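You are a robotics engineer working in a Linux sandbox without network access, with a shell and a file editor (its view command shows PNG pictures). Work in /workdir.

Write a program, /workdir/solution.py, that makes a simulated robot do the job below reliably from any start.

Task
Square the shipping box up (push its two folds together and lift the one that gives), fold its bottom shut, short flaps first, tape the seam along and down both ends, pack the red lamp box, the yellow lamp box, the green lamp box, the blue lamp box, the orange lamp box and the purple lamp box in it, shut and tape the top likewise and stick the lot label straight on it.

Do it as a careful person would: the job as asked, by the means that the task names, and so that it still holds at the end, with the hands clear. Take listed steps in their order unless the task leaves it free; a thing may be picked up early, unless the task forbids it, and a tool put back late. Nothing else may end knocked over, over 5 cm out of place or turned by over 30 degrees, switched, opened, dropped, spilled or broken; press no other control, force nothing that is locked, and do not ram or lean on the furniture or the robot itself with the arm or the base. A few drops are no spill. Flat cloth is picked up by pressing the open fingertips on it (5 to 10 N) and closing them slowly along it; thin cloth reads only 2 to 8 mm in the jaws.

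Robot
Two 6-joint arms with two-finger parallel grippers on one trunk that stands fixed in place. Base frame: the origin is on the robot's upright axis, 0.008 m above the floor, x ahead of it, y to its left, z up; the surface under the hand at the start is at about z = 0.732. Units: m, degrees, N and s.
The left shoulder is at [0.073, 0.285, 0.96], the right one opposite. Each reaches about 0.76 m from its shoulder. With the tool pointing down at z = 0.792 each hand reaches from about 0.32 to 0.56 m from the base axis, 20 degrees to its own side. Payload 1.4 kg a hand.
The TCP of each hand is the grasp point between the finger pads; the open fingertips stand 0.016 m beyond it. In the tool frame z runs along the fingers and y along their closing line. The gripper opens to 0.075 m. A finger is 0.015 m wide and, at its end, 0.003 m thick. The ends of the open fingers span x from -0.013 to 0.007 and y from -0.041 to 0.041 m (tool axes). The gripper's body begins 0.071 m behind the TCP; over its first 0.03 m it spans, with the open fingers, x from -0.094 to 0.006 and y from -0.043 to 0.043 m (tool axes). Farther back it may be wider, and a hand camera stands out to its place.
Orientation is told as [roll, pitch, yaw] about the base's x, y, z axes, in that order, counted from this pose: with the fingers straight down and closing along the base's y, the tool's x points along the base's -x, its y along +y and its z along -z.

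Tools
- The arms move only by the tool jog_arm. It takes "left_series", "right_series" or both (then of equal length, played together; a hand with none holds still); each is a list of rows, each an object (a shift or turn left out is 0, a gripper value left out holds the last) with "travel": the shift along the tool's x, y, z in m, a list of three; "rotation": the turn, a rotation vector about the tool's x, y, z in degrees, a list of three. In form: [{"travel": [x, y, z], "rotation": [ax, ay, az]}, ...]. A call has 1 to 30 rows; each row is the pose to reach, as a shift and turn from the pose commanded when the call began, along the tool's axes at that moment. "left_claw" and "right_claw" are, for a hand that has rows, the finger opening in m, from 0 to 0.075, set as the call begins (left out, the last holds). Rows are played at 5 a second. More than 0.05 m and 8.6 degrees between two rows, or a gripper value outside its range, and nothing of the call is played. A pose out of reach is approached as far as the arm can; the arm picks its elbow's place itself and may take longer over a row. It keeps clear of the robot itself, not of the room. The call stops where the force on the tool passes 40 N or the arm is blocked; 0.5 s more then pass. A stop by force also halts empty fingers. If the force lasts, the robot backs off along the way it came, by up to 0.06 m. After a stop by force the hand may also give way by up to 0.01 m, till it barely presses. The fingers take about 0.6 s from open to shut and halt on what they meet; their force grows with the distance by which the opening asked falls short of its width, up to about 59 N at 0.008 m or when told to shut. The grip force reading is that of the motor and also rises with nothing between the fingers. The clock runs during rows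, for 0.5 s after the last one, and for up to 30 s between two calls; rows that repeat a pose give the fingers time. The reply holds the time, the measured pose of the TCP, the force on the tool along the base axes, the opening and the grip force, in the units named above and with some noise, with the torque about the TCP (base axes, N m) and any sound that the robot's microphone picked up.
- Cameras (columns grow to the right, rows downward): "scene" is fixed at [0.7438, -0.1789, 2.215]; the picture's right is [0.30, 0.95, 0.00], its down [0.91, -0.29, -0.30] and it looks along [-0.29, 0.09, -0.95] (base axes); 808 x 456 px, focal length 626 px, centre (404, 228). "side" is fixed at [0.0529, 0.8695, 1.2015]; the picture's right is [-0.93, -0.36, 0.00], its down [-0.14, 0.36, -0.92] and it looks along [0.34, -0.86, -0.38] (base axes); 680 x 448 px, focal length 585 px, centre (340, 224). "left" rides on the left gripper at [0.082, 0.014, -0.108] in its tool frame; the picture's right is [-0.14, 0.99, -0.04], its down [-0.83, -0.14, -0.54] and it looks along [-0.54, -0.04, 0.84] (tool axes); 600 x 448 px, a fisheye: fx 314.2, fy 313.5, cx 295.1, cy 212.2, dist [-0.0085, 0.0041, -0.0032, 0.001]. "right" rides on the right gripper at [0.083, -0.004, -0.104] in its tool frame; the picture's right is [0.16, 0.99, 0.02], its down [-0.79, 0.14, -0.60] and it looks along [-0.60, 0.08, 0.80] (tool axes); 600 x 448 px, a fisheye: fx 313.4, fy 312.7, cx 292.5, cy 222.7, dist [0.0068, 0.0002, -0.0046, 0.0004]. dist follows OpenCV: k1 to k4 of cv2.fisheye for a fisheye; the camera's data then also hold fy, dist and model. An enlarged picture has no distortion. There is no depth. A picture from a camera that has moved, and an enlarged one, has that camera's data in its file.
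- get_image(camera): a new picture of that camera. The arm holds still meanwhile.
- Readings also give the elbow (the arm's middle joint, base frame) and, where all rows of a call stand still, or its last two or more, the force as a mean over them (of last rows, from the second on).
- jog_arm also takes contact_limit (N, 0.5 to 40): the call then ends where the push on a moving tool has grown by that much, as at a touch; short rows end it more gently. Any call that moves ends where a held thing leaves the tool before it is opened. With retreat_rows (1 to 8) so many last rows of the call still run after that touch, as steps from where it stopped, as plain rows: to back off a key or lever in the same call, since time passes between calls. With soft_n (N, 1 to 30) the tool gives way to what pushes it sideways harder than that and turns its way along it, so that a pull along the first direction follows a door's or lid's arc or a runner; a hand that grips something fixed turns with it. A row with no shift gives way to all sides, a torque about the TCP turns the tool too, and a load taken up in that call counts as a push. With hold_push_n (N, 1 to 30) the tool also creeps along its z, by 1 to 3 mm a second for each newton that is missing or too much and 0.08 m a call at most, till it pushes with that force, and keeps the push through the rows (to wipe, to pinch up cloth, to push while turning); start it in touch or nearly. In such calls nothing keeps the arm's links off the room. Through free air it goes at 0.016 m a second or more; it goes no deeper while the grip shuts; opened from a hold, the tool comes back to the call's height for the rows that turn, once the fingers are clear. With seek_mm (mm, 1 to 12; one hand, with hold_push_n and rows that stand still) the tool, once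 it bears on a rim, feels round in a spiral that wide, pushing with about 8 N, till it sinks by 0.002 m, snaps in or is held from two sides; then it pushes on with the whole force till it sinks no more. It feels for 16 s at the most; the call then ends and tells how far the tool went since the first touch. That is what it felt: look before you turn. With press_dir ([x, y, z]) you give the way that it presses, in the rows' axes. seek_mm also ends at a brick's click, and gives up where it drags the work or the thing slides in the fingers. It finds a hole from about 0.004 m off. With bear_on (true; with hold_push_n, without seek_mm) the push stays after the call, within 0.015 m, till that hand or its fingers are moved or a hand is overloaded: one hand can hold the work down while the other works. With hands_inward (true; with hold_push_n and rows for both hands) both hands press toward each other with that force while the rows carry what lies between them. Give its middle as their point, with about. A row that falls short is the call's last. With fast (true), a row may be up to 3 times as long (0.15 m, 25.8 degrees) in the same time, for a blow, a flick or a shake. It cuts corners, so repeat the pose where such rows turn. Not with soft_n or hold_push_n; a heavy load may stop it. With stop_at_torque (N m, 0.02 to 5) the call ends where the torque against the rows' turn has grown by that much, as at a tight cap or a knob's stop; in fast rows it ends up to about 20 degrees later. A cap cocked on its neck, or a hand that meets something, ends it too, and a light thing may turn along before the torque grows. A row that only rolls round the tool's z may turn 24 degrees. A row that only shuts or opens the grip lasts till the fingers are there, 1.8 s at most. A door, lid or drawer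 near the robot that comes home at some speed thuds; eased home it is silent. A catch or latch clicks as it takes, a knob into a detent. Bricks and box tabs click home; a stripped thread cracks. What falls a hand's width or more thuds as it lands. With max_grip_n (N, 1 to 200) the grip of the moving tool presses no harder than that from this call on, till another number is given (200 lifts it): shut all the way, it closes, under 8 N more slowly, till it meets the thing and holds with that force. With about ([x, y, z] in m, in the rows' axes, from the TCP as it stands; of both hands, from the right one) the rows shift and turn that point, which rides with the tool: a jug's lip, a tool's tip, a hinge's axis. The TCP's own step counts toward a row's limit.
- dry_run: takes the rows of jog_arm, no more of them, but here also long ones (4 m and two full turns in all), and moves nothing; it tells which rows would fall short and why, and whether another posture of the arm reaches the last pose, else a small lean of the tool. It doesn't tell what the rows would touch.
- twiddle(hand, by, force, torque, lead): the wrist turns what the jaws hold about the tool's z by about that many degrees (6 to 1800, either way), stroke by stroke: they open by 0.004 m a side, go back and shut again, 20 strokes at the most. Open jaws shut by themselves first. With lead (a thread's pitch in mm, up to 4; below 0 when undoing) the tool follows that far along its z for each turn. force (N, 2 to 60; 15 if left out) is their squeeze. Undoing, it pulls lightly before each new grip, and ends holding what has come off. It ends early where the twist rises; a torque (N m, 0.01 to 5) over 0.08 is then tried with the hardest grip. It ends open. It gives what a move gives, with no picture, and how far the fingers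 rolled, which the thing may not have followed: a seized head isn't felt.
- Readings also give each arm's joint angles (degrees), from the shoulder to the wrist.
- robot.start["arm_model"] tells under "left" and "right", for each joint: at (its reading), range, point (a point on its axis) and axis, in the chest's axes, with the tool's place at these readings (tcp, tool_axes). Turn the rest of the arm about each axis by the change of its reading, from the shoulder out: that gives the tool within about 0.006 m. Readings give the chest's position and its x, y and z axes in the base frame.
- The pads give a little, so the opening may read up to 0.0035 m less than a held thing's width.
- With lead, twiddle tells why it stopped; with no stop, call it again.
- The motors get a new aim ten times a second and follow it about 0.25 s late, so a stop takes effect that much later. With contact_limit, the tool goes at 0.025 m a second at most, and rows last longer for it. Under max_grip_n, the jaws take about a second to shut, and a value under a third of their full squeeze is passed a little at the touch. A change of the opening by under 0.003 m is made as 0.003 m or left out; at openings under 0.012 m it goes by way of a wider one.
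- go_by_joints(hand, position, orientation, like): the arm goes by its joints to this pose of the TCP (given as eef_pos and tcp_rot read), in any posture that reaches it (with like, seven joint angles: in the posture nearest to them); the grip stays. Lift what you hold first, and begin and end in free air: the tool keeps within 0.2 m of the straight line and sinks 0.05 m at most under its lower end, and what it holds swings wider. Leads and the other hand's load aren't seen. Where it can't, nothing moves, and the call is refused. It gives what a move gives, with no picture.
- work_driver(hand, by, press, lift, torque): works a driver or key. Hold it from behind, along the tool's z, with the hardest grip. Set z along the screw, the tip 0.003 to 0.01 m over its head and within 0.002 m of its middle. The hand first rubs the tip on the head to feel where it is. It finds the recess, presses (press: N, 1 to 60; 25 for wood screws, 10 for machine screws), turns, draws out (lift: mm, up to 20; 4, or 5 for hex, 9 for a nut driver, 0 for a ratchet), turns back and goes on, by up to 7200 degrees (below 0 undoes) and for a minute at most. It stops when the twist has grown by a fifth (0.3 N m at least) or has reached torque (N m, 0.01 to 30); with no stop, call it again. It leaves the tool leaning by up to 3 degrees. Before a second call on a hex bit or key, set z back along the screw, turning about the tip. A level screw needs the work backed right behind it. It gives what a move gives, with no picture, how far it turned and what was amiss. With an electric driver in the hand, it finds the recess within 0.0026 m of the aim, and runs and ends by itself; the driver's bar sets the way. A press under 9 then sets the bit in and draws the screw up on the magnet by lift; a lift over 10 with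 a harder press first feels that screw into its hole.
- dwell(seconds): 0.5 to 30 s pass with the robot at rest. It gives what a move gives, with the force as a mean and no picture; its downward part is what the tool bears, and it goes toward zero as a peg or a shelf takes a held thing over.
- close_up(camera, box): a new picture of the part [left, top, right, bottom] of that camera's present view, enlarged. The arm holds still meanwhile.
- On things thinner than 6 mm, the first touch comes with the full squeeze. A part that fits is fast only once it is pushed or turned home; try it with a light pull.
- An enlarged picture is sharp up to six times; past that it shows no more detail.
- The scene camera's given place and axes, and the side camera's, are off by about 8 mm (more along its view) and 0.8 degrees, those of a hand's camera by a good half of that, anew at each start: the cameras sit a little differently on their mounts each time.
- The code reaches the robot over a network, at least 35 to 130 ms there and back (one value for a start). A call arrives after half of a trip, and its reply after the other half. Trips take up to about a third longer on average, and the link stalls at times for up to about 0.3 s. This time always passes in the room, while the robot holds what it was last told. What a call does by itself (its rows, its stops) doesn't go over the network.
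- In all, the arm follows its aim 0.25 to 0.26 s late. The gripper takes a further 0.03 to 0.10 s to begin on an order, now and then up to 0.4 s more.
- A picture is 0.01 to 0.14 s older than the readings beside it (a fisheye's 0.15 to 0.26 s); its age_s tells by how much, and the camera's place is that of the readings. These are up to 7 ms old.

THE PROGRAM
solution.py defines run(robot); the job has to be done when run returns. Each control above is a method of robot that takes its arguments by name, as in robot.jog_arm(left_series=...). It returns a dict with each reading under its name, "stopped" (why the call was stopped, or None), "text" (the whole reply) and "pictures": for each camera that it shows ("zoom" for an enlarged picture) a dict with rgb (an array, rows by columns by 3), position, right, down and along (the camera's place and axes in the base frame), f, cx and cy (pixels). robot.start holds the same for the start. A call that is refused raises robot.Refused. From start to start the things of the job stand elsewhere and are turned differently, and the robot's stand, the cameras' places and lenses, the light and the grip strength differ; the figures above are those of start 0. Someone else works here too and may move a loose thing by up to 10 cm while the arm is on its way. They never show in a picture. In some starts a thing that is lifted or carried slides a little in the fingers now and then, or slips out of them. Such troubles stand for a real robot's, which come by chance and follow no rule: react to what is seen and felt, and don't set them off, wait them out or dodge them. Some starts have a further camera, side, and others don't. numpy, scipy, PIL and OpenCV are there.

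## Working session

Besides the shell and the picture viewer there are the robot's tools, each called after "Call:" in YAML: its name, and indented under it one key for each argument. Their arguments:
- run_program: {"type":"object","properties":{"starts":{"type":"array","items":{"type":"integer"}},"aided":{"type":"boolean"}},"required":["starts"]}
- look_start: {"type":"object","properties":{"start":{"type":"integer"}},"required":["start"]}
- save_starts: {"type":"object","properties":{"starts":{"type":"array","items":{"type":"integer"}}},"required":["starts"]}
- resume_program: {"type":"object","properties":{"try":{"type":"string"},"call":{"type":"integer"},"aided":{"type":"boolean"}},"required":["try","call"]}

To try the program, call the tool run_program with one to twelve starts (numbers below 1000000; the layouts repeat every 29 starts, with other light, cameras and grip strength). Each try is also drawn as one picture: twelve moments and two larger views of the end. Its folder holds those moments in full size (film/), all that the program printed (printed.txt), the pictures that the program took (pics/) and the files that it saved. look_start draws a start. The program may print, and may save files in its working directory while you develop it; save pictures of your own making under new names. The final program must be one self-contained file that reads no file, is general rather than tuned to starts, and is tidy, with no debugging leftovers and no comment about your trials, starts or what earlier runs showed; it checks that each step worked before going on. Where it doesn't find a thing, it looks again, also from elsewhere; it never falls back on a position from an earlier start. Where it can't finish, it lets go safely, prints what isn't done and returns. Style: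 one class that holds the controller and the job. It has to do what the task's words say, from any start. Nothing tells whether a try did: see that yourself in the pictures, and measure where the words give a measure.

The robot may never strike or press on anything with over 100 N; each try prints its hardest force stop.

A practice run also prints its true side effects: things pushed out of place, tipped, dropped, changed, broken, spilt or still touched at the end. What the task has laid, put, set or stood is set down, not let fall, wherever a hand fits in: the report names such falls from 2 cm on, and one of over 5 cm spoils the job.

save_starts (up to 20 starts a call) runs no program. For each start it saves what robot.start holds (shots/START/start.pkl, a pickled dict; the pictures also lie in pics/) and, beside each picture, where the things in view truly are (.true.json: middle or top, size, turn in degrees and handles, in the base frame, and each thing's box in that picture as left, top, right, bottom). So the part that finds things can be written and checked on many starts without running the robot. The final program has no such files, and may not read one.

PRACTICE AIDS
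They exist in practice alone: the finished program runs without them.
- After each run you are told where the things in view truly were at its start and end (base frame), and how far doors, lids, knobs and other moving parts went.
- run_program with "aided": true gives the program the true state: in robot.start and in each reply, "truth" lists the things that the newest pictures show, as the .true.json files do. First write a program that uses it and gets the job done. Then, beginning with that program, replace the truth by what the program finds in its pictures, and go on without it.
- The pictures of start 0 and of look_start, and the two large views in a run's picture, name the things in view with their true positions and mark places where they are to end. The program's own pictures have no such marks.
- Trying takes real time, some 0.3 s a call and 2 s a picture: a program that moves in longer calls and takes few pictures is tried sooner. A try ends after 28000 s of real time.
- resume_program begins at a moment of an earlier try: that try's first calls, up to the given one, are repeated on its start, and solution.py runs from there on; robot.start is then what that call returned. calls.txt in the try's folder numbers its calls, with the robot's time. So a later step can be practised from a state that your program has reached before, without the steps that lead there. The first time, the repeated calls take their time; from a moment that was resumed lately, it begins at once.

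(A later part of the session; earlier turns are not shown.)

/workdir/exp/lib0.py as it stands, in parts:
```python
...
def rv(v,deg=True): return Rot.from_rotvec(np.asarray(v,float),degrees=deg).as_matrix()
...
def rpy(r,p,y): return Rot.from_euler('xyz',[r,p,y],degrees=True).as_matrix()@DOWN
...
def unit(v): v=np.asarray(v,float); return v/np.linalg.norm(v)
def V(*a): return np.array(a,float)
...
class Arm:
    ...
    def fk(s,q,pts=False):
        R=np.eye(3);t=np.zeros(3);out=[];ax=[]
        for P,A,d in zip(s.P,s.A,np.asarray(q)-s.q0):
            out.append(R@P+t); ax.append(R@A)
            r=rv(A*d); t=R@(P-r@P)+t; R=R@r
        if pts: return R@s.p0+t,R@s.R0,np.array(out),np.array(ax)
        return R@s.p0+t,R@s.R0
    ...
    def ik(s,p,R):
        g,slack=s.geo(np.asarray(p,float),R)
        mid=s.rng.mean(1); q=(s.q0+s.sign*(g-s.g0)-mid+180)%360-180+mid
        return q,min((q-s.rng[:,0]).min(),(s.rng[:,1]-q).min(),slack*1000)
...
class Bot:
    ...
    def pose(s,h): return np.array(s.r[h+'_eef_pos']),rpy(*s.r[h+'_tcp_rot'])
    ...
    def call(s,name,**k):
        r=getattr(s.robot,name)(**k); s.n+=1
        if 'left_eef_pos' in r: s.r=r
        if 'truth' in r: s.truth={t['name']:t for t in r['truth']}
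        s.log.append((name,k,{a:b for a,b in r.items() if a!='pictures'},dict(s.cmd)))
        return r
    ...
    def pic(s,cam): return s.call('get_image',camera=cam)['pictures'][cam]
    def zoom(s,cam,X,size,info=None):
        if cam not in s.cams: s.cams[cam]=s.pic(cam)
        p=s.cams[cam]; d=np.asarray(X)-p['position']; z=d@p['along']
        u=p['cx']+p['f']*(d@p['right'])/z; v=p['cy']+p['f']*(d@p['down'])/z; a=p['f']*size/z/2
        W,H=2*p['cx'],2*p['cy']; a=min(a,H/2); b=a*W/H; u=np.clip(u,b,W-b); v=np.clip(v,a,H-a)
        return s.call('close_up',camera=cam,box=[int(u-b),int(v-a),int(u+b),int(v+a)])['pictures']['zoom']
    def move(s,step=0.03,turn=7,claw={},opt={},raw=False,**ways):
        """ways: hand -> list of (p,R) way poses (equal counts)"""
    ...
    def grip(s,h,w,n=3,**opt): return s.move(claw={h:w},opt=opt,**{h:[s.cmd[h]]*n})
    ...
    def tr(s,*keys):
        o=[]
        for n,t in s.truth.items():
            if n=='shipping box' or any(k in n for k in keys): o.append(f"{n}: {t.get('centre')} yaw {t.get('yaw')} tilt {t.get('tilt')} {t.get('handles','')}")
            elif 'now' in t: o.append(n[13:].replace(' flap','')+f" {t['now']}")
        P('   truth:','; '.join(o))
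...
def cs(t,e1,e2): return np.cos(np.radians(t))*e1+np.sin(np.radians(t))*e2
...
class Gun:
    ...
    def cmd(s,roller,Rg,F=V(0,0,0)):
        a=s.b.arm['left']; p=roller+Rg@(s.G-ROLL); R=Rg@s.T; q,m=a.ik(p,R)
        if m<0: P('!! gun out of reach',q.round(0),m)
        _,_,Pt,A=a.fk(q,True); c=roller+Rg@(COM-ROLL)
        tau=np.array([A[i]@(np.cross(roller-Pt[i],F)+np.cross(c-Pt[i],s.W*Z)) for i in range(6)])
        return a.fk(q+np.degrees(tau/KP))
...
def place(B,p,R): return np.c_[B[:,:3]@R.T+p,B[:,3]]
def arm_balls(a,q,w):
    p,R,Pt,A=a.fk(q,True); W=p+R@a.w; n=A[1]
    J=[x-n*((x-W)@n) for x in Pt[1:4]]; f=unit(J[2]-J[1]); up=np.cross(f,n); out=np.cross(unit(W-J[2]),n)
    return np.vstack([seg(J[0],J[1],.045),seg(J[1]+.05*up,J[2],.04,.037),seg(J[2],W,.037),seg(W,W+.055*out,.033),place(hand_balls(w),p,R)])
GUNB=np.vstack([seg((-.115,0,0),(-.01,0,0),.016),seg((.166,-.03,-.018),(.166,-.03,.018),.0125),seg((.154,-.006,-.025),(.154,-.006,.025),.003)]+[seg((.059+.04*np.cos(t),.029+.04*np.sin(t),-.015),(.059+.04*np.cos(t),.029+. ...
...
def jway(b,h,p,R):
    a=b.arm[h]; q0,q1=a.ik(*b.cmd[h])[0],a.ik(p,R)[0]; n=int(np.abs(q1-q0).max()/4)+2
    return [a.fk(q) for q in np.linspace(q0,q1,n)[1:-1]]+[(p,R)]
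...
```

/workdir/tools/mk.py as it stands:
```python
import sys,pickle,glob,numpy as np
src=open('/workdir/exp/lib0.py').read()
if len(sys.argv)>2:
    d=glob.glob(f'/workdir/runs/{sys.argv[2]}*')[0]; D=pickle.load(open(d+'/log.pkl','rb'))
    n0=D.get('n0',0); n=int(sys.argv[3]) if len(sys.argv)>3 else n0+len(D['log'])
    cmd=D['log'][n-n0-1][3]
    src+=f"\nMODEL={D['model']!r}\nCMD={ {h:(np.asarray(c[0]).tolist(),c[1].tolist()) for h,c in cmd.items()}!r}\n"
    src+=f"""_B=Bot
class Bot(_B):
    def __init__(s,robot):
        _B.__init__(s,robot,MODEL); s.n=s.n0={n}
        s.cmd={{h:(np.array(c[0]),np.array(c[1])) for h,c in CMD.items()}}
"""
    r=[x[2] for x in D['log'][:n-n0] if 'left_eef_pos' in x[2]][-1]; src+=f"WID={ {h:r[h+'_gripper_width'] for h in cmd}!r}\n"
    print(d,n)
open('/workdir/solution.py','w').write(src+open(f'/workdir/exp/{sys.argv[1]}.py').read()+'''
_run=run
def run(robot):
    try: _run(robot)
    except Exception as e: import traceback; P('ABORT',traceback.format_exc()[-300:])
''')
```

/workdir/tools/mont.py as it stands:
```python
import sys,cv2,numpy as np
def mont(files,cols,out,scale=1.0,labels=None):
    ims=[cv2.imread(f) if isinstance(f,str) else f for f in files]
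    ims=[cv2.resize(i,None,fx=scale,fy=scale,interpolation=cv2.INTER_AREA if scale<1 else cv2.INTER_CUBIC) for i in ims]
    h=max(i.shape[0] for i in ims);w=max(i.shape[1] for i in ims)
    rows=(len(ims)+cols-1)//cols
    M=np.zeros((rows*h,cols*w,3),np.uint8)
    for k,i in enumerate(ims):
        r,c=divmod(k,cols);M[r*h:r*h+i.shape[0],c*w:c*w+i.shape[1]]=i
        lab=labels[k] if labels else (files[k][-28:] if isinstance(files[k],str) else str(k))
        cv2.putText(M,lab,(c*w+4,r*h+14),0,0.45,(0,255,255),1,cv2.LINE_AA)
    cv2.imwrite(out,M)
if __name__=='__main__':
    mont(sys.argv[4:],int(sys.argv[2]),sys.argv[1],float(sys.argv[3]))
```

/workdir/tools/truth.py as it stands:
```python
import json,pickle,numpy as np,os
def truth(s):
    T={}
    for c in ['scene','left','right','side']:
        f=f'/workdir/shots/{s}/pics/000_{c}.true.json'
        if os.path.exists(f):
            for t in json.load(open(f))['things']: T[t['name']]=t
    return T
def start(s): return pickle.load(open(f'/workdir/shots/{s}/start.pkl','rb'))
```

```bash
cd /workdir && cat > exp/e50.py <<'E'
def run(robot):
    b=Bot(robot); rng=np.random.default_rng(1); obs=[]
    b.move(left=jway(b,'left',V(0.25,0.45,1.05),rpy(0,-10,30)))
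    b.pic('scene'); t0=dict(b.truth)
    L=min([v for k,v in b.truth.items() if 'lamp' in k],key=lambda v:abs(np.hypot(v['centre'][0]-.06,v['centre'][1]+.3)-.35))
    x,y,_=L['centre']; az=np.degrees(np.arctan2(y+.3,x-.06)); w=(L['yaw']-az+45)%90-45+az
    p=V(x,y,L['foot_top_z'][1]-0.012); R=rpy(0,0,w)
    b.move(right=jway(b,'right',p+0.07*Z,R),claw={'right':0.068}); b.move(right=(p,R),step=0.015); b.grip('right',0,max_grip_n=20); b.move(right=(p+0.15*Z,R))
    t=next(v for k,v in t0.items() if 'gun' in k); gx=unit((V(*t['centre'])-t['handles'][0])*[1,1,0]); yaw=np.degrees(np.arctan2(gx[1],gx[0]))-9.8; gx=cs(yaw,X,Y)
    H=V(*t['handles'][0])+0.045*gx-0.006*Z; g1=Gun(b,20,V(-0.0265,0,-0.004)); R=rv(Z*yaw)@g1.T
    b.move(left=jway(b,'left',H+0.2*Z,R)+[(H+0.08*Z,R)],claw={'left':0.05}); b.move(left=(H,R),step=0.015); b.grip('left',0); b.move(left=(H+0.2*Z,R))
    def rnd(h):
        a=b.arm[h]; q0=a.ik(*b.cmd[h])[0]
        while 1:
            q=rng.uniform([-45,-20,40,-50,40,-110],[50,70,150,85,140,110]); ok=True
            for qq in np.linspace(q,q0,6)[:-1]:
                p,R=a.fk(qq); B=arm_balls(a,qq,0.05)[8:]
                B=np.vstack([B,place(GUNB,p-R@g1.T.T@g1.G,R@g1.T.T)]) if h=='left' else np.vstack([B,np.r_[p+0.05*R[:,2],0.04]])
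                if (B[:,2]-B[:,3]).min()<0.86 or B[:,0].max()>0.62 or p[0]<0.22 or np.abs(B[:,1]).min()<0.06 or (B[:,1]*p[1]).min()<0 or p[2]>1.1 or abs(p[1])>.55: ok=False; break
            if ok: return q0,q
    while len(obs)<70:
        Q={h:rnd(h) for h in b.arm}; n=int(max(np.abs(x[1]-x[0]).max() for x in Q.values())/5)+2
        b.move(**{h:[b.arm[h].fk(q) for q in np.linspace(*Q[h],n)[1:]]+[b.arm[h].fk(Q[h][1])]*3 for h in Q},step=0.045,turn=8)
        r=b.call('get_image',camera='scene')
        obs.append(dict(truth=r['truth'],pose={h:b.pose(h) for h in Q},q={h:b.q(h) for h in Q},Q=Q,F={h:b.r[h+'_ft_force'] for h in Q},M={h:b.r[h+'_ft_torque'] for h in Q},w={h:b.r[h+'_gripper_width'] for h in Q}))
        pickle.dump((b.model,t0,obs),open('obs.pkl','wb'))
E
python3 tools/mk.py e50 && timeout 600 python3 tools/dry.py 3 | awk '{print $3,$5,$7,$8}' | sort -n | head -3; cat /tmp/dry/out.txt | head
```

```text
156 147 5 11
505 44 5 13
530 -22 5 42
ABORT r/solution.py", line 290, in run
    try: _run(robot)
         ~~~~^^^^^^^
  File "/workdir/solution.py", line 269, in run
    t=next(v for k,v in t0.items() if 'gun' in k); gx=unit((V(*t['centre'])-t['handles'][0])*[1,1,0]); yaw=np.degrees(np.arctan2(gx[1],gx[0]))-9.8; gx=cs(yaw,X,Y)
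StopIteration
```

```bash
cd /workdir && sed -i "s/    b.pic('scene'); t0=dict(b.truth)/    t0=dict(b.truth); b.pic('left'); t0.update(b.truth); b.pic('scene'); t0.update(b.truth); b.truth=dict(t0)/" exp/e50.py && python3 tools/mk.py e50 && python3 - <<'E'
import sys; sys.path[:0]=['tools']
import truth as T
for s in range(29):
    t=T.truth(s); g=[v for k,v in t.items() if 'gun' in k]; l=t.get('lot label',{}); b=t.get('shipping box',{})
    print(s,(g[0]['name'],g[0]['centre'],g[0]['yaw'],g[0].get('handles')) if g else None,'L',l.get('centre'),l.get('yaw'),'B',b.get('centre'),b.get('yaw'))
E
timeout 600 python3 tools/dry.py 1 | awk '{print $3,$5,$7,$8}' | sort -n | head -3; cat /tmp/dry/out.txt | head
```

```text
0 None L [0.386, 0.468, 0.806] -91.0 B [0.376, 0.024, 0.733] -95.0
1 None L [0.416, 0.466, 0.813] -91.0 B [0.448, 0.016, 0.74] -78.0
2 None L [0.554, 0.525, 0.818] -90.0 B [0.429, 0.145, 0.745] -77.0
3 None L [0.499, 0.501, 0.808] -67.0 B [0.472, 0.069, 0.735] -88.0
4 None L [0.504, 0.481, 0.821] -62.0 B None None
5 ('blue tape gun', [0.568, 0.17, 0.779], 55.0, [[0.529, 0.083, 0.779]]) L [0.497, 0.397, 0.825] -123.0 B [0.518, -0.016, 0.752] -78.0
6 None L [0.488, 0.412, 0.809] -63.0 B None None
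7 None L [0.403, 0.465, 0.821] -85.0 B None None
8 None L [0.443, 0.488, 0.822] -97.0 B [0.373, 0.03, 0.749] -80.0
9 None L [0.544, 0.537, 0.806] -80.0 B [0.418, 0.145, 0.733] -81.0
10 None L [0.335, 0.534, 0.808] -76.0 B [0.419, 0.146, 0.734] -112.0
11 None L [0.405, 0.54, 0.809] -106.0 B [0.525, 0.162, 0.736] -76.0
12 None L [0.468, 0.44, 0.809] -95.0 B [0.465, 0.079, 0.735] -85.0
13 None L [0.495, 0.534, 0.806] -66.0 B [0.492, 0.159, 0.733] -84.0
14 ('blue tape gun', [0.497, 0.184, 0.766], -6.0, [[0.402, 0.177, 0.766]]) L [0.502, 0.366, 0.812] -84.0 B [0.521, -0.067, 0.739] -90.0
15 None L [0.59, 0.384, 0.816] -104.0 B [0.545, -0.013, 0.743] -109.0
16 None L [0.361, 0.6, 0.821] -93.0 B [0.458, 0.165, 0.748] -70.0
17 None L [0.462, 0.494, 0.82] -90.0 B None None
18 None L [0.476, 0.53, 0.823] -75.0 B [0.55, 0.106, 0.75] -106.0
19 None L [0.392, 0.461, 0.819] -93.0 B None None
20 None L [0.336, 0.556, 0.82] -88.0 B [0.417, 0.18, 0.747] -86.0
21 None L [0.471, 0.555, 0.812] -73.0 B [0.452, 0.175, 0.739] -85.0
22 None L [0.41, 0.549, 0.809] -83.0 B None None
23 None L [0.531, 0.581, 0.824] -98.0 B [0.568, 0.148, 0.751] -121.0
24 None L [0.44, 0.53, 0.822] -79.0 B None None
25 None L [0.382, 0.511, 0.819] -81.0 B None None
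26 None L [0.41, 0.568, 0.811] -86.0 B [0.467, 0.145, 0.738] -88.0
27 None L [0.357, 0.53, 0.806] -109.0 B None None
28 ('blue tape gun', [0.404, 0.244, 0.759], 6.0, [[0.313, 0.218, 0.759]]) L [0.405, 0.457, 0.805] -112.0 B None None
312 250 5 12
517 1 5 11
517 43 5 13
ABORT r/solution.py", line 290, in run
    try: _run(robot)
         ~~~~^^^^^^^
  File "/workdir/solution.py", line 269, in run
    t=next(v for k,v in t0.items() if 'gun' in k); gx=unit((V(*t['centre'])-t['handles'][0])*[1,1,0]); yaw=np.degrees(np.arctan2(gx[1],gx[0]))-9.8; gx=cs(yaw,X,Y)
StopIteration
```

```bash
cd /workdir && sed -i "s/V(0.25,0.45,1.05),rpy(0,-10,30)/V(0.11,0.55,1.05),rpy(0,-10,78)/" exp/e50.py && python3 tools/mk.py e50 && timeout 600 python3 tools/dry.py 14 | awk '{print $3,$5,$7,$8}' | sort -n | head -3; cat /tmp/dry/out.txt | head; python3 tools/mont.py view/a.png 3 0.8 $(for s in 1 4 7 10 14 17 20 23 26; do echo shots/$s/pics/000_scene.png; done)
```

```text
196 142 28 19
198 137 32 15
245 109 4 44
```

View /workdir/view/a.png

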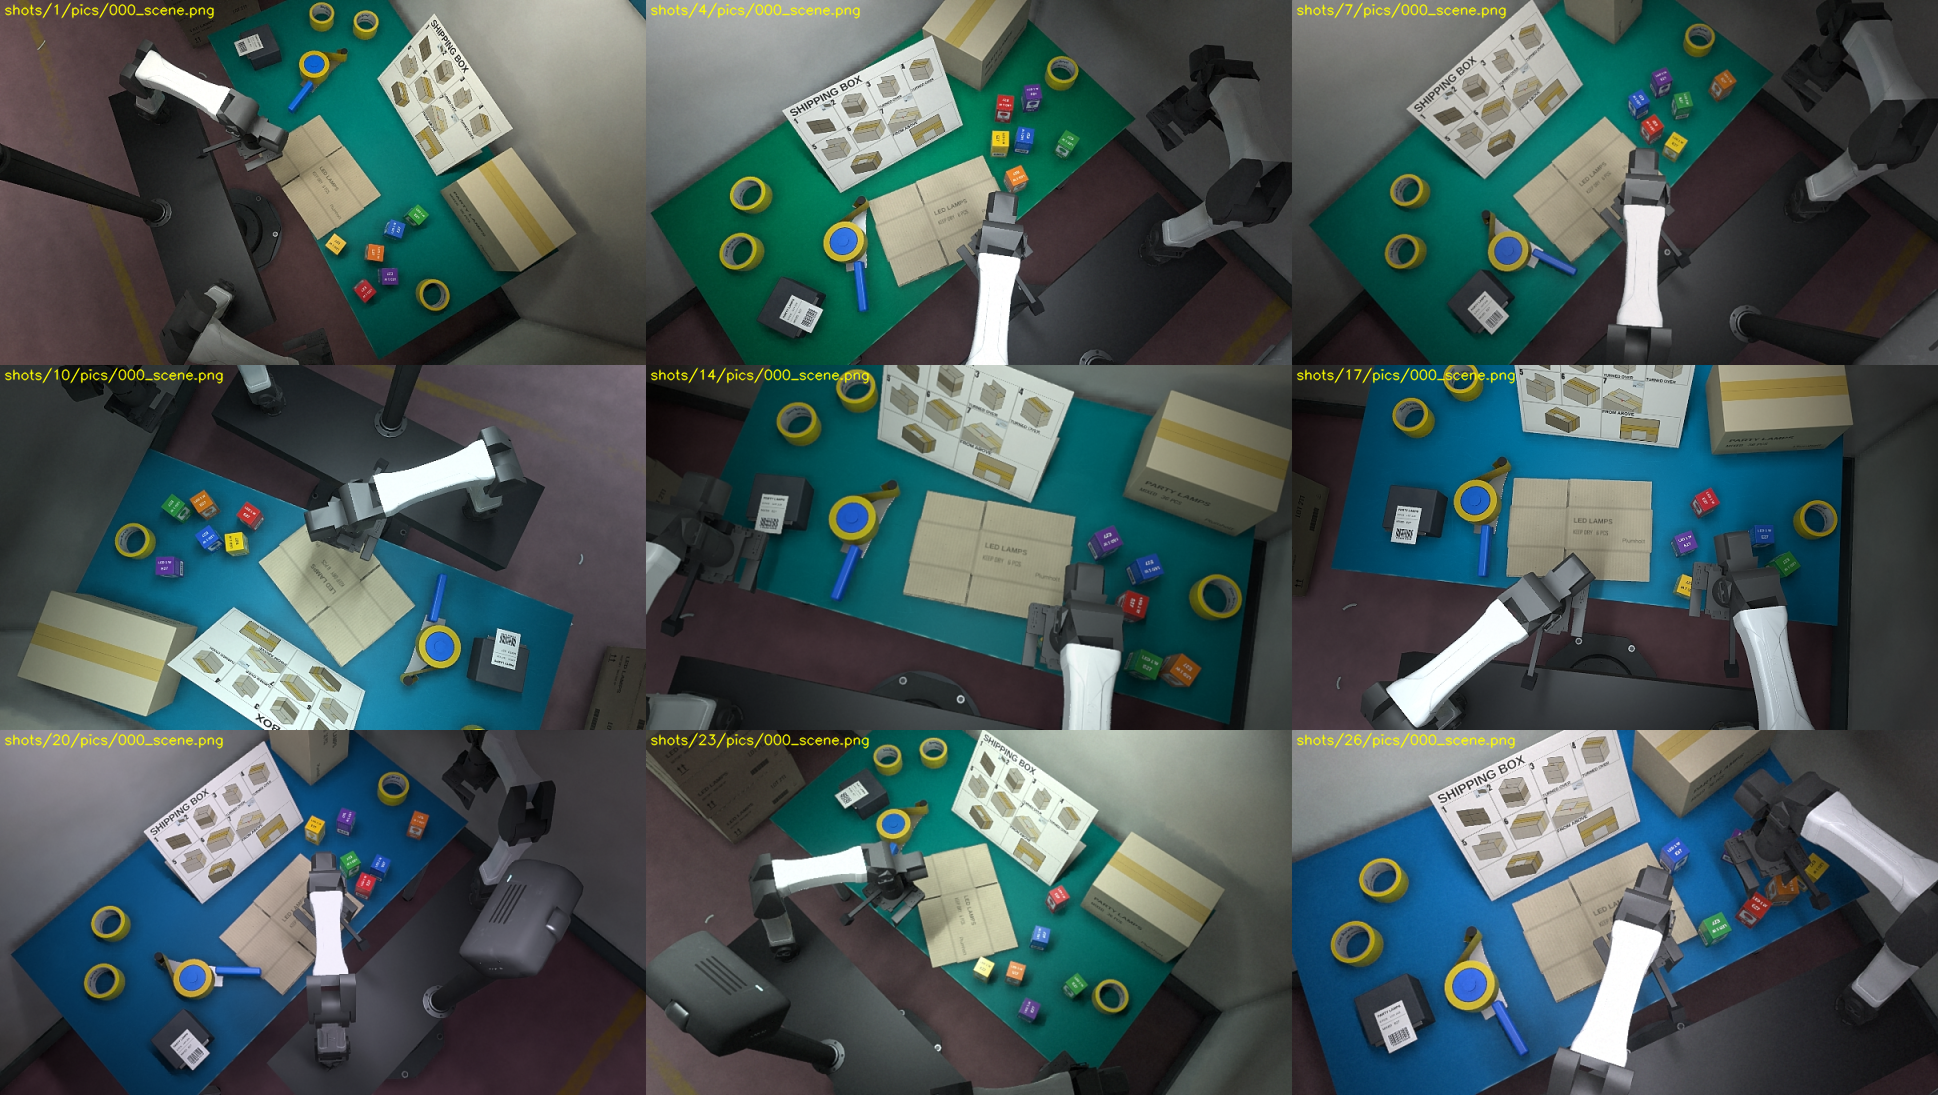

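```bash
cd /workdir && python3 - <<'E'
s=open('exp/e50.py').read()
s=s.replace("b.pic('left'); t0.update(b.truth);","b.zoom('scene',V(.44,.3,.76),0.4); t0.update(b.truth);")
s=s.replace("""        r=b.call('get_image',camera='scene')
        obs.append(dict(truth=r['truth'],""","""        b.pic('right'); tr=dict(b.truth); p,R=b.cmd['left']; b.zoom('scene',p+R@V(-.07,0,.02),0.25); tr.update(b.truth)
        obs.append(dict(truth=tr,lamp=L['name'],""").replace('<70','<60')
open('exp/e50.py','w').write(s)
E
python3 tools/mk.py e50 && timeout 600 python3 tools/dry.py 14 | awk '{print $3,$5,$7,$8}' | sort -n | head -3; cat /tmp/dry/out.txt | head
```

```text
196 142 28 19
198 137 32 15
245 109 4 44
```

Call:
run_program:
  starts: [3,14]
  aided: true

```text
start 3: the program ran to its end; ended at 16 s after 8 calls; force stops 0; side effects: sc lamp is still touched; picture: runs/073_start3/film.png
truly, at the start (base frame, m): shipping box middle [0.472, 0.069, 0.735], turned -88.0 degrees; red lamp box middle [0.316, -0.224, 0.777], turned 42.0 degrees; shipping box inside top [0.423, 0.068, 0.811], turned -88.0 degrees; yellow lamp box middle [0.383, -0.257, 0.777], turned -160.0 degrees; green lamp box middle [0.384, -0.418, 0.777], turned -133.0 degrees; blue lamp box middle [0.371, -0.509, 0.777], turned 38.0 degrees; orange lamp box middle [0.493, -0.281, 0.777], turned 177.0 degrees; purple lamp box middle [0.378, -0.332, 0.777], turned -2.0 degrees; lot label middle [0.499, 0.501, 0.808], turned -67.0 degrees; shipping box front bottom flap middle [0.379, 0.066, 0.735], turned to 0.0 degrees (shut 90.0, open 0.0); shipping box back bottom flap middle [0.383, -0.083, 0.744], turned to 0.0 degrees (shut 90.0, open 0.0); shipping box left bottom flap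 middle [0.382, 0.102, 0.741], turned to 0.0 degrees (shut 90.0, open 0.0); shipping box back wall middle [0.477, -0.081, 0.744], turned to 178.0 degrees (shut 90.0, open 0.0); shipping box left wall middle [0.471, 0.104, 0.741], turned to 2.0 degrees (shut 90.0, open 0.0); shipping box back top flap middle [0.57, -0.078, 0.744], turned to 0.0 degrees (shut 90.0, open 0.0); shipping box left top flap middle [0.561, 0.107, 0.741], turned to 0.0 degrees (shut 90.0, open 0.0)
truly, at the end (base frame, m): shipping box middle [0.472, 0.069, 0.735], turned -88.0 degrees; red lamp box middle [0.316, -0.224, 0.777], turned 42.0 degrees; shipping box inside top [0.423, 0.068, 0.811], turned -88.0 degrees; yellow lamp box middle [0.383, -0.257, 0.777], turned -160.0 degrees; green lamp box middle [0.386, -0.415, 0.922], turned -132.0 degrees; blue lamp box middle [0.371, -0.509, 0.777], turned 38.0 degrees; orange lamp box middle [0.493, -0.281, 0.777], turned 177.0 degrees; purple lamp box middle [0.378, -0.332, 0.777], turned -2.0 degrees; lot label middle [0.499, 0.501, 0.808], turned -67.0 degrees; packing tape roll middle [0.521, -0.506, 0.756], turned 19.0 degrees; shipping box right bottom flap middle [0.388, -0.118, 0.737], turned to -0.0 degrees (shut 90.0, open 0.0); shipping box right wall middle [0.478, -0.116, 0.737], turned to 2.0 degrees (shut 90.0, open 0.0); shipping box back bottom flap middle [0.383, -0.083, 0.744], turned to 0.0 degrees (shut 90.0, open 0.0); shipping box back wall middle [0.477, -0.081, 0.744], turned to 178.0 degrees (shut 90.0, open 0.0); shipping box right top flap middle [0.567, -0.113, 0.737], turned to -0.0 degrees (shut 90.0, open 0.0); sealed stock case middle [0.792, -0.408, 0.81], turned -97.0 degrees
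truly, parts that move: shipping box front bottom flap turns from 90 (shut) to 0 (open) degrees: 0 at the start, 0 to 0 on the way, 0 at the end; shipping box back bottom flap turns from 90 (shut) to 0 (open) degrees: 0 at the start, 0 to 0 on the way, 0 at the end; shipping box left bottom flap turns from 90 (shut) to 0 (open) degrees: 0 at the start, 0 to 0 on the way, 0 at the end; shipping box back wall turns from 90 (shut) to 0 (open) degrees: 178 at the start, 178 to 178 on the way, 178 at the end; shipping box left wall turns from 90 (shut) to 0 (open) degrees: 2 at the start, 2 to 2 on the way, 2 at the end; shipping box back top flap turns from 90 (shut) to 0 (open) degrees: 0 at the start, 0 to 0 on the way, 0 at the end; shipping box left top flap turns from 90 (shut) to 0 (open) degrees: 0 at the start, 0 to 0 on the way, 0 at the end; shipping box right bottom flap turns from 90 (shut) to 0 (open) degrees: -0 at the start, -0 to -0 on the way, -0 at the end

start 14: the program ran to its end; ended at 13 s after 7 calls; force stops 0; side effects: sc lamp is still touched; picture: runs/073_start14/film.png
truly, at the start (base frame, m): shipping box middle [0.521, -0.067, 0.739], turned -90.0 degrees; red lamp box middle [0.452, -0.467, 0.78], turned 172.0 degrees; shipping box inside top [0.472, -0.066, 0.816], turned -90.0 degrees; yellow lamp box middle [0.341, -0.311, 0.78], turned 48.0 degrees; green lamp box middle [0.332, -0.506, 0.78], turned -105.0 degrees; blue lamp box middle [0.542, -0.489, 0.78], turned 118.0 degrees; orange lamp box middle [0.336, -0.582, 0.78], turned 62.0 degrees; purple lamp box middle [0.587, -0.393, 0.78], turned 124.0 degrees; lot label middle [0.502, 0.366, 0.812], turned -84.0 degrees; shipping box back bottom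 flap middle [0.427, -0.216, 0.748], turned to 0.0 degrees (shut 90.0, open 0.0); shipping box right bottom flap middle [0.431, -0.251, 0.742], turned to -0.0 degrees (shut 90.0, open 0.0); label feeder middle [0.54, 0.369, 0.775], turned -84.0 degrees; blue tape gun middle [0.497, 0.184, 0.766], turned -6.0 degrees; shipping box right wall middle [0.521, -0.252, 0.742], turned to 2.0 degrees (shut 90.0, open 0.0); shipping box back wall middle [0.521, -0.216, 0.748], turned to 178.0 degrees (shut 90.0, open 0.0); shipping box front bottom flap middle [0.427, -0.066, 0.739], turned to 0.0 degrees (shut 90.0, open 0.0)
truly, at the end (base frame, m): shipping box middle [0.521, -0.067, 0.739], turned -90.0 degrees; red lamp box middle [0.452, -0.467, 0.78], turned 172.0 degrees; shipping box inside top [0.472, -0.066, 0.816], turned -90.0 degrees; yellow lamp box middle [0.341, -0.311, 0.78], turned 48.0 degrees; green lamp box middle [0.333, -0.504, 0.925], turned -104.0 degrees; blue lamp box middle [0.542, -0.489, 0.78], turned 118.0 degrees; orange lamp box middle [0.336, -0.582, 0.78], turned 62.0 degrees; purple lamp box middle [0.587, -0.393, 0.78], turned 124.0 degrees; lot label middle [0.502, 0.366, 0.812], turned -84.0 degrees; packing tape roll middle [0.517, -0.661, 0.759], turned -26.0 degrees; shipping box right bottom flap middle [0.431, -0.251, 0.742], turned to -0.0 degrees (shut 90.0, open 0.0); shipping box back bottom flap middle [0.427, -0.216, 0.748], turned to 0.0 degrees (shut 90.0, open 0.0); shipping box right wall middle [0.521, -0.252, 0.742], turned to 2.0 degrees (shut 90.0, open 0.0); shipping box back wall middle [0.521, -0.216, 0.748], turned to 178.0 degrees (shut 90.0, open 0.0); shipping box right top flap middle [0.611, -0.252, 0.742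], turned to -0.0 degrees (shut 90.0, open 0.0)
truly, parts that move: shipping box back bottom flap turns from 90 (shut) to 0 (open) degrees: 0 at the start, 0 to 0 on the way, 0 at the end; shipping box right bottom flap turns from 90 (shut) to 0 (open) degrees: -0 at the start, -0 to -0 on the way, -0 at the end; shipping box right wall turns from 90 (shut) to 0 (open) degrees: 2 at the start, 2 to 2 on the way, 2 at the end; shipping box back wall turns from 90 (shut) to 0 (open) degrees: 178 at the start, 178 to 178 on the way, 178 at the end; shipping box front bottom flap turns from 90 (shut) to 0 (open) degrees: 0 at the start, 0 to 0 on the way, 0 at the end; shipping box left bottom flap turns from 90 (shut) to 0 (open) degrees: 0 at the start, 0 to 0 on the way, 0 at the end; shipping box right top flap turns from 90 (shut) to 0 (open) degrees: -0 at the start, -0 to -0 on the way, -0 at the end; shipping box back top flap turns from 90 (shut) to 0 (open) degrees: 0 at the start, 0 to 0 on the way, 0 at the end
```

```bash
cd /workdir && cat runs/073_start14/out.txt; python3 tools/mont.py view/a.png 2 0.7 runs/073_start*/pics/00[1-9]*.png; ls runs/073_start14/pics
```

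```text
ABORT ):
  File "solution.py", line 290, in run
    try: _run(robot)
         ~~~~^^^^^^^
  File "solution.py", line 269, in run
    t=next(v for k,v in t0.items() if 'gun' in k); gx=unit((V(*t['centre'])-t['handles'][0])*[1,1,0]); yaw=np.degrees(np.arctan2(gx[1],gx[0]))-9.8; gx=cs(yaw,X,Y)
StopIteration

000_left.json
000_left.png
000_right.json
000_right.png
000_scene.json
000_scene.png
000_side.json
000_side.png
002_zoom.json
002_zoom.png
003_scene.json
003_scene.png
```

View /workdir/view/a.png

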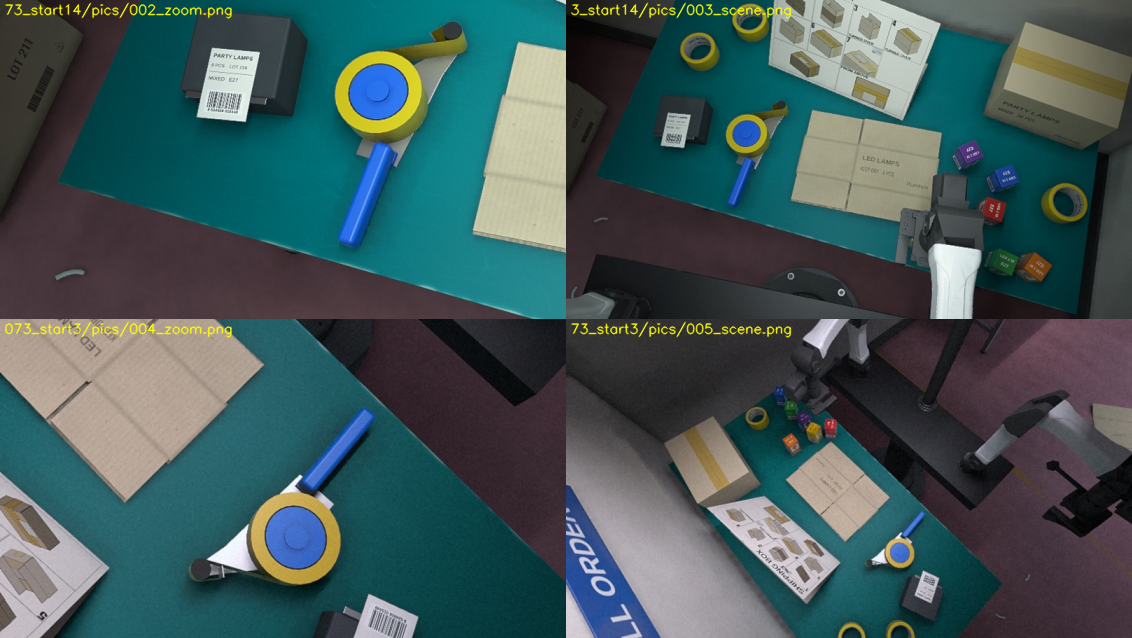

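```bash
cd /workdir && python3 - <<'E'
s=open('exp/e50.py').read()
a=s.index("    t=next(v for k,v in t0"); e=s.index("\n",a)
s=s[:a]+"    t,yaw=(dict(handles=[(0.3548,0.319,0.762)]),5) if t0['lot label']['centre'][1]>0.45 else (dict(handles=[(0.402,0.177,0.766)]),-6); gx=cs(yaw,X,Y)"+s[e:]
open('exp/e50.py','w').write(s)
E
python3 tools/mk.py e50
```

```text
(no output)
```

Call:
run_program:
  starts: [3,14]
  aided: true

```text
start 3: the program ran to its end; ended at 382 s after 207 calls; force stops 0; side effects: sc gun is still touched; sc lamp is still touched; picture: runs/074_start3/film.png
truly, at the start (base frame, m): shipping box middle [0.472, 0.069, 0.735], turned -88.0 degrees; red lamp box middle [0.316, -0.224, 0.777], turned 42.0 degrees; shipping box inside top [0.423, 0.068, 0.811], turned -88.0 degrees; yellow lamp box middle [0.383, -0.257, 0.777], turned -160.0 degrees; green lamp box middle [0.384, -0.418, 0.777], turned -133.0 degrees; blue lamp box middle [0.371, -0.509, 0.777], turned 38.0 degrees; orange lamp box middle [0.493, -0.281, 0.777], turned 177.0 degrees; purple lamp box middle [0.378, -0.332, 0.777], turned -2.0 degrees; lot label middle [0.499, 0.501, 0.808], turned -67.0 degrees; shipping box front bottom flap middle [0.379, 0.066, 0.735], turned to 0.0 degrees (shut 90.0, open 0.0); shipping box back bottom flap middle [0.383, -0.083, 0.744], turned to 0.0 degrees (shut 90.0, open 0.0); shipping box left bottom flap middle [0.382, 0.102, 0.741], turned to 0.0 degrees (shut 90.0, open 0.0); shipping box back wall middle [0.477, -0.081, 0.744], turned to 178.0 degrees (shut 90.0, open 0.0); shipping box left wall middle [0.471, 0.104, 0.741], turned to 2.0 degrees (shut 90.0, open 0.0); shipping box back top flap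 middle [0.57, -0.078, 0.744], turned to 0.0 degrees (shut 90.0, open 0.0); shipping box left top flap middle [0.561, 0.107, 0.741], turned to 0.0 degrees (shut 90.0, open 0.0)
truly, at the end (base frame, m): shipping box middle [0.472, 0.069, 0.735], turned -88.0 degrees; red lamp box middle [0.316, -0.224, 0.777], turned 42.0 degrees; shipping box inside top [0.423, 0.068, 0.811], turned -88.0 degrees; yellow lamp box middle [0.383, -0.257, 0.777], turned -160.0 degrees; green lamp box middle [0.514, -0.17, 1.046], turned -32.0 degrees; blue lamp box middle [0.371, -0.509, 0.777], turned 38.0 degrees; orange lamp box middle [0.493, -0.281, 0.777], turned 177.0 degrees; purple lamp box middle [0.378, -0.332, 0.777], turned -2.0 degrees; lot label middle [0.499, 0.501, 0.808], turned -67.0 degrees; blue tape gun middle [0.364, 0.354, 0.943], turned -33.0 degrees; label feeder middle [0.535, 0.516, 0.77], turned -67.0 degrees; shipping box left bottom flap middle [0.382, 0.102, 0.741], turned to 0.0 degrees (shut 90.0, open 0.0); shipping box right wall middle [0.478, -0.116, 0.737], turned to 2.0 degrees (shut 90.0, open 0.0); shipping box back wall middle [0.477, -0.081, 0.744], turned to 178.0 degrees (shut 90.0, open 0.0); shipping box right top flap middle [0.567, -0.113, 0.737], turned to -0.0 degrees (shut 90.0, open 0.0); shipping box back bottom flap middle [0.383, -0.083, 0.744], turned to 0.0 degrees (shut 90.0, open 0.0)
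truly, parts that move: shipping box front bottom flap turns from 90 (shut) to 0 (open) degrees: 0 at the start, 0 to 0 on the way, 0 at the end; shipping box back bottom flap turns from 90 (shut) to 0 (open) degrees: 0 at the start, 0 to 0 on the way, 0 at the end; shipping box left bottom flap turns from 90 (shut) to 0 (open) degrees: 0 at the start, 0 to 0 on the way, 0 at the end; shipping box back wall turns from 90 (shut) to 0 (open) degrees: 178 at the start, 178 to 178 on the way, 178 at the end; shipping box left wall turns from 90 (shut) to 0 (open) degrees: 2 at the start, 2 to 2 on the way, 2 at the end; shipping box back top flap turns from 90 (shut) to 0 (open) degrees: 0 at the start, 0 to 0 on the way, 0 at the end; shipping box left top flap turns from 90 (shut) to 0 (open) degrees: 0 at the start, 0 to 0 on the way, 0 at the end; shipping box right bottom flap turns from 90 (shut) to 0 (open) degrees: -0 at the start, -0 to -0 on the way, -0 at the end

start 14: the program ran to its end; ended at 370 s after 204 calls; force stops 0; side effects: sc gun is still touched; sc lamp is still touched; picture: runs/074_start14/film.png
truly, at the start (base frame, m): shipping box middle [0.521, -0.067, 0.739], turned -90.0 degrees; red lamp box middle [0.452, -0.467, 0.78], turned 172.0 degrees; shipping box inside top [0.472, -0.066, 0.816], turned -90.0 degrees; yellow lamp box middle [0.341, -0.311, 0.78], turned 48.0 degrees; green lamp box middle [0.332, -0.506, 0.78], turned -105.0 degrees; blue lamp box middle [0.542, -0.489, 0.78], turned 118.0 degrees; orange lamp box middle [0.336, -0.582, 0.78], turned 62.0 degrees; purple lamp box middle [0.587, -0.393, 0.78], turned 124.0 degrees; lot label middle [0.502, 0.366, 0.812], turned -84.0 degrees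; shipping box back bottom flap middle [0.427, -0.216, 0.748], turned to 0.0 degrees (shut 90.0, open 0.0); shipping box right bottom flap middle [0.431, -0.251, 0.742], turned to -0.0 degrees (shut 90.0, open 0.0); label feeder middle [0.54, 0.369, 0.775], turned -84.0 degrees; blue tape gun middle [0.497, 0.184, 0.766], turned -6.0 degrees; shipping box right wall middle [0.521, -0.252, 0.742], turned to 2.0 degrees (shut 90.0, open 0.0); shipping box back wall middle [0.521, -0.216, 0.748], turned to 178.0 degrees (shut 90.0, open 0.0); shipping box front bottom flap middle [0.427, -0.066, 0.739], turned to 0.0 degrees (shut 90.0, open 0.0)
truly, at the end (base frame, m): shipping box middle [0.521, -0.067, 0.739], turned -90.0 degrees; red lamp box middle [0.452, -0.467, 0.78], turned 172.0 degrees; shipping box inside top [0.472, -0.066, 0.816], turned -90.0 degrees; yellow lamp box middle [0.341, -0.311, 0.78], turned 48.0 degrees; green lamp box middle [0.59, -0.427, 1.046], turned -110.0 degrees; blue lamp box middle [0.542, -0.489, 0.78], turned 118.0 degrees; orange lamp box middle [0.336, -0.582, 0.78], turned 62.0 degrees; purple lamp box middle [0.587, -0.393, 0.78], turned 124.0 degrees; lot label middle [0.502, 0.366, 0.812], turned -84.0 degrees; blue tape gun middle [0.267, 0.221, 0.934], turned -90.0 degrees; label feeder middle [0.54, 0.369, 0.775], turned -84.0 degrees; shipping box right wall middle [0.521, -0.252, 0.742], turned to 2.0 degrees (shut 90.0, open 0.0); shipping box right top flap middle [0.611, -0.252, 0.742], turned to -0.0 degrees (shut 90.0, open 0.0); sealed stock case middle [0.805, -0.589, 0.824], turned -101.0 degrees; shipping box back wall middle [0.521, -0.216, 0.748], turned to 178.0 degrees (shut 90.0, open 0.0); shipping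 box back top flap middle [0.615, -0.217, 0.748], turned to 0.0 degrees (shut 90.0, open 0.0)
truly, parts that move: shipping box back bottom flap turns from 90 (shut) to 0 (open) degrees: 0 at the start, 0 to 0 on the way, 0 at the end; shipping box right bottom flap turns from 90 (shut) to 0 (open) degrees: -0 at the start, -0 to -0 on the way, -0 at the end; shipping box right wall turns from 90 (shut) to 0 (open) degrees: 2 at the start, 2 to 2 on the way, 2 at the end; shipping box back wall turns from 90 (shut) to 0 (open) degrees: 178 at the start, 178 to 178 on the way, 178 at the end; shipping box front bottom flap turns from 90 (shut) to 0 (open) degrees: 0 at the start, 0 to 0 on the way, 0 at the end; shipping box left bottom flap turns from 90 (shut) to 0 (open) degrees: 0 at the start, 0 to 0 on the way, 0 at the end; shipping box right top flap turns from 90 (shut) to 0 (open) degrees: -0 at the start, -0 to -0 on the way, -0 at the end; shipping box back top flap turns from 90 (shut) to 0 (open) degrees: 0 at the start, 0 to 0 on the way, 0 at the end
```

```bash
mkdir -p /workdir/cal && cd /workdir && cat > cal/fit1.py <<'E'
import sys,pickle; sys.path[:0]=['/workdir/exp','/workdir/tools']
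from lib0 import *
def load(s,h):
    model,t0,obs=pickle.load(open(f'/workdir/runs/074_start{s}/obs.pkl','rb')); a=Arm(model[h]); D=[]
    for o in obs:
        t=o['truth'].get(o['lamp'] if h=='right' else 'blue tape gun')
        if t: D.append((a.ik(*o['pose'][h])[0],o['pose'][h],t,o))
    return a,D
def torque(a,q,m,com):
    p,R,Pt,A=a.fk(q,True); W=p+R@a.w
    M=[(1,1.25,(Pt[1]+Pt[2])/2),(2,.85,(Pt[2]+Pt[3])/2),(3,.46,Pt[4]),(4,.35,W),(5,.7,p+R@V(-.035,0,-.1)),(5,m,p+R@com)]
    return np.array([sum(A[i]@np.cross(c-Pt[i],-9.81*w*Z) for j,w,c in M if j>=i) for i in range(6)]),Pt,A
if __name__=='__main__':
  for s in(3,14):
    for h in('right','left'):
        a,D=load(s,h); G0=np.median([R.T@(V(*t['centre'])-p) for q,(p,R),t,o in D],0)
        print(s,h,len(D),G0,'fk-vs-reading',max(np.linalg.norm(a.fk(o['q'][h])[0]-x[0]) for q,x,t,o in D))
        T=[torque(a,d[0],.1 if h=='right' else .4,G0) for d in D]
        for name,use in(('none',''),('off','o'),('off+flex','oc'),('off+lash','ob'),('all','ocb'),('all+dir','ocbd')):
            rows=[];y=[]
            for (q,(p,R),t,o),(tau,Pt,A) in zip(D,T):
                pts=[V(*t['centre'])]+([V(*t['handles'][0])] if h=='left' else []); dq=np.sign(o['Q'][h][1]-o['Q'][h][0])
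                for k,c in enumerate(pts):
                    J=np.cross(A,c-Pt).T*np.pi/180
                    rows.append(np.c_[R*(k==0),R*(k==1),J*('o' in use),J*tau*('c' in use),J*np.tanh(tau/0.03)*('b' in use),J*dq*('d' in use)]); y.append(c-p)
            M=np.vstack(rows); y=np.concatenate(y); x=np.linalg.lstsq(np.vstack([M,np.diag([1e-6]*6+[1e-3/2]*24)]),np.r_[y,np.zeros(30)],rcond=None)[0]
            e=(M@x-y).reshape(-1,3); print('  %-9s rms mm'%name,(e.std(0)*1000).round(1),*[k+str(x[6+6*i:12+6*i].round(2)) for i,k in enumerate('ocbd') if k in use])
E
python3 cal/fit1.py
```

```text
3 right 60 [ 0.0044 -0.0014  0.0413] fk-vs-reading 0.001000215307449231
  none      rms mm [5.2 5.7 6.9]
  off       rms mm [4.1 5.1 6.1] o[-0.25  1.28 -0.97  1.47 -1.68 -2.3 ]
  off+flex  rms mm [4.1 5.2 5.8] o[-0.19  2.18 -2.67  1.7  -1.59 -4.17] c[-0.   -0.12  0.22  0.26  1.11 -4.15]
  off+lash  rms mm [4.  5.1 6.1] o[-0.22  0.57 -0.46  1.19 -1.66 -2.66] b[ 0.    0.57 -0.46  0.46  0.3  -1.1 ]
  all       rms mm [4.  5.2 5.8] o[-0.17  1.05 -1.31  1.51 -1.58 -4.74] c[-0.   -0.12  0.23  0.26  0.55 -0.82] b[-0.    1.05 -1.31  0.23  0.24 -1.37]
  all+dir   rms mm [4.  4.5 5.8] o[-0.26  1.17 -1.27  1.51 -1.65 -4.61] c[ 0.   -0.14  0.2   0.3   0.02 -0.49] b[ 0.    1.17 -1.27  0.16  0.21 -1.14] d[-0.34  0.04 -0.01  0.05 -0.35 -0.17]
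3 left 60 [-0.0425  0.0181  0.016 ] fk-vs-reading 0.0008197514728887969
  none      rms mm [3.2 6.  7.4]
  off       rms mm [2.6 5.3 4.8] o[-0.96 -2.96  3.17 -4.42 -1.19  1.58]
  off+flex  rms mm [2.2 5.6 2.7] o[-1.09 -5.72  6.16 -4.73 -1.43  2.44] c[ 0.    0.31 -0.41  0.23  0.92  4.89]
  off+lash  rms mm [2.3 5.3 4.8] o[-1.01 -1.57  1.48 -4.16 -1.21  0.96] b[-0.   -1.57  1.48  0.1   0.59  0.45]
  all       rms mm [2.2 5.5 2.7] o[-1.09 -2.94  3.1  -5.03 -1.38  2.42] c[ 0.    0.32 -0.39  0.05 -0.65  2.64] b[ 0.   -2.94  3.1   0.37  0.84  0.17]
  all+dir   rms mm [2.2 5.3 2.7] o[-1.06 -2.93  3.19 -5.02 -1.27 -0.01] c[-0.    0.32 -0.42  0.1  -0.48  1.94] b[ 0.   -2.93  3.19  0.32  0.65  0.21] d[ 0.33 -0.03 -0.04 -0.05  0.03 -0.19]
14 right 60 [ 0.0021 -0.0008  0.0356] fk-vs-reading 0.0007770459343824797
  none      rms mm [2.  3.  2.7]
  off       rms mm [1.  2.1 1.2] o[-0.19  0.96 -0.73  1.24 -0.92  0.6 ]
  off+flex  rms mm [0.8 2.1 0.5] o[-0.16  1.37 -1.6   1.25 -0.86 -0.86] c[ 0.   -0.07  0.1   0.38  0.74 -1.6 ]
  off+lash  rms mm [0.8 2.1 1.2] o[-0.18  0.46 -0.37  1.   -0.91 -0.04] b[ 0.    0.46 -0.37  0.36  0.11 -0.61]
  all       rms mm [0.8 2.1 0.6] o[-0.15  0.68 -0.79  1.17 -0.85 -0.95] c[ 0.   -0.07  0.11  0.33  0.46 -0.02] b[-0.    0.68 -0.79  0.14  0.11 -0.69]
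  all+dir   rms mm [0.6 1.3 0.5] o[-0.2   0.66 -0.84  1.16 -0.94 -1.26] c[ 0.   -0.06  0.12  0.31  0.42 -0.1 ] b[ 0.    0.66 -0.84  0.1   0.12 -0.26] d[-0.26 -0.02  0.02  0.02 -0.09 -0.02]
14 left 60 [-0.0463  0.0183  0.0119] fk-vs-reading 0.0008910349868847241
  none      rms mm [1.9 3.2 4.3]
  off       rms mm [1.  2.9 2.6] o[ 0.85 -1.51  1.7  -2.13  2.38  2.93]
  off+flex  rms mm [1.  3.1 1. ] o[ 0.76 -3.46  3.49 -2.41  2.18  4.86] c[-0.    0.2  -0.26  0.46  0.94  2.76]
  off+lash  rms mm [1.  2.9 2.6] o[ 0.81 -0.78  0.78 -2.14  2.34  3.66] b[ 0.   -0.78  0.78  0.22  0.22  0.55]
  all       rms mm [1.  3.1 0.9] o[ 0.75 -1.71  1.76 -2.58  2.18  4.9 ] c[ 0.    0.2  -0.26  0.35  0.48  0.51] b[ 0.   -1.71  1.76  0.26  0.2   0.28]
  all+dir   rms mm [1.1 2.8 0.9] o[ 0.79 -1.73  1.82 -2.64  2.25  3.47] c[-0.    0.19 -0.27  0.38  0.51  0.4 ] b[ 0.   -1.73  1.82  0.22  0.22  0.27] d[ 0.22 -0.02 -0.06 -0.01  0.18 -0.01]
```

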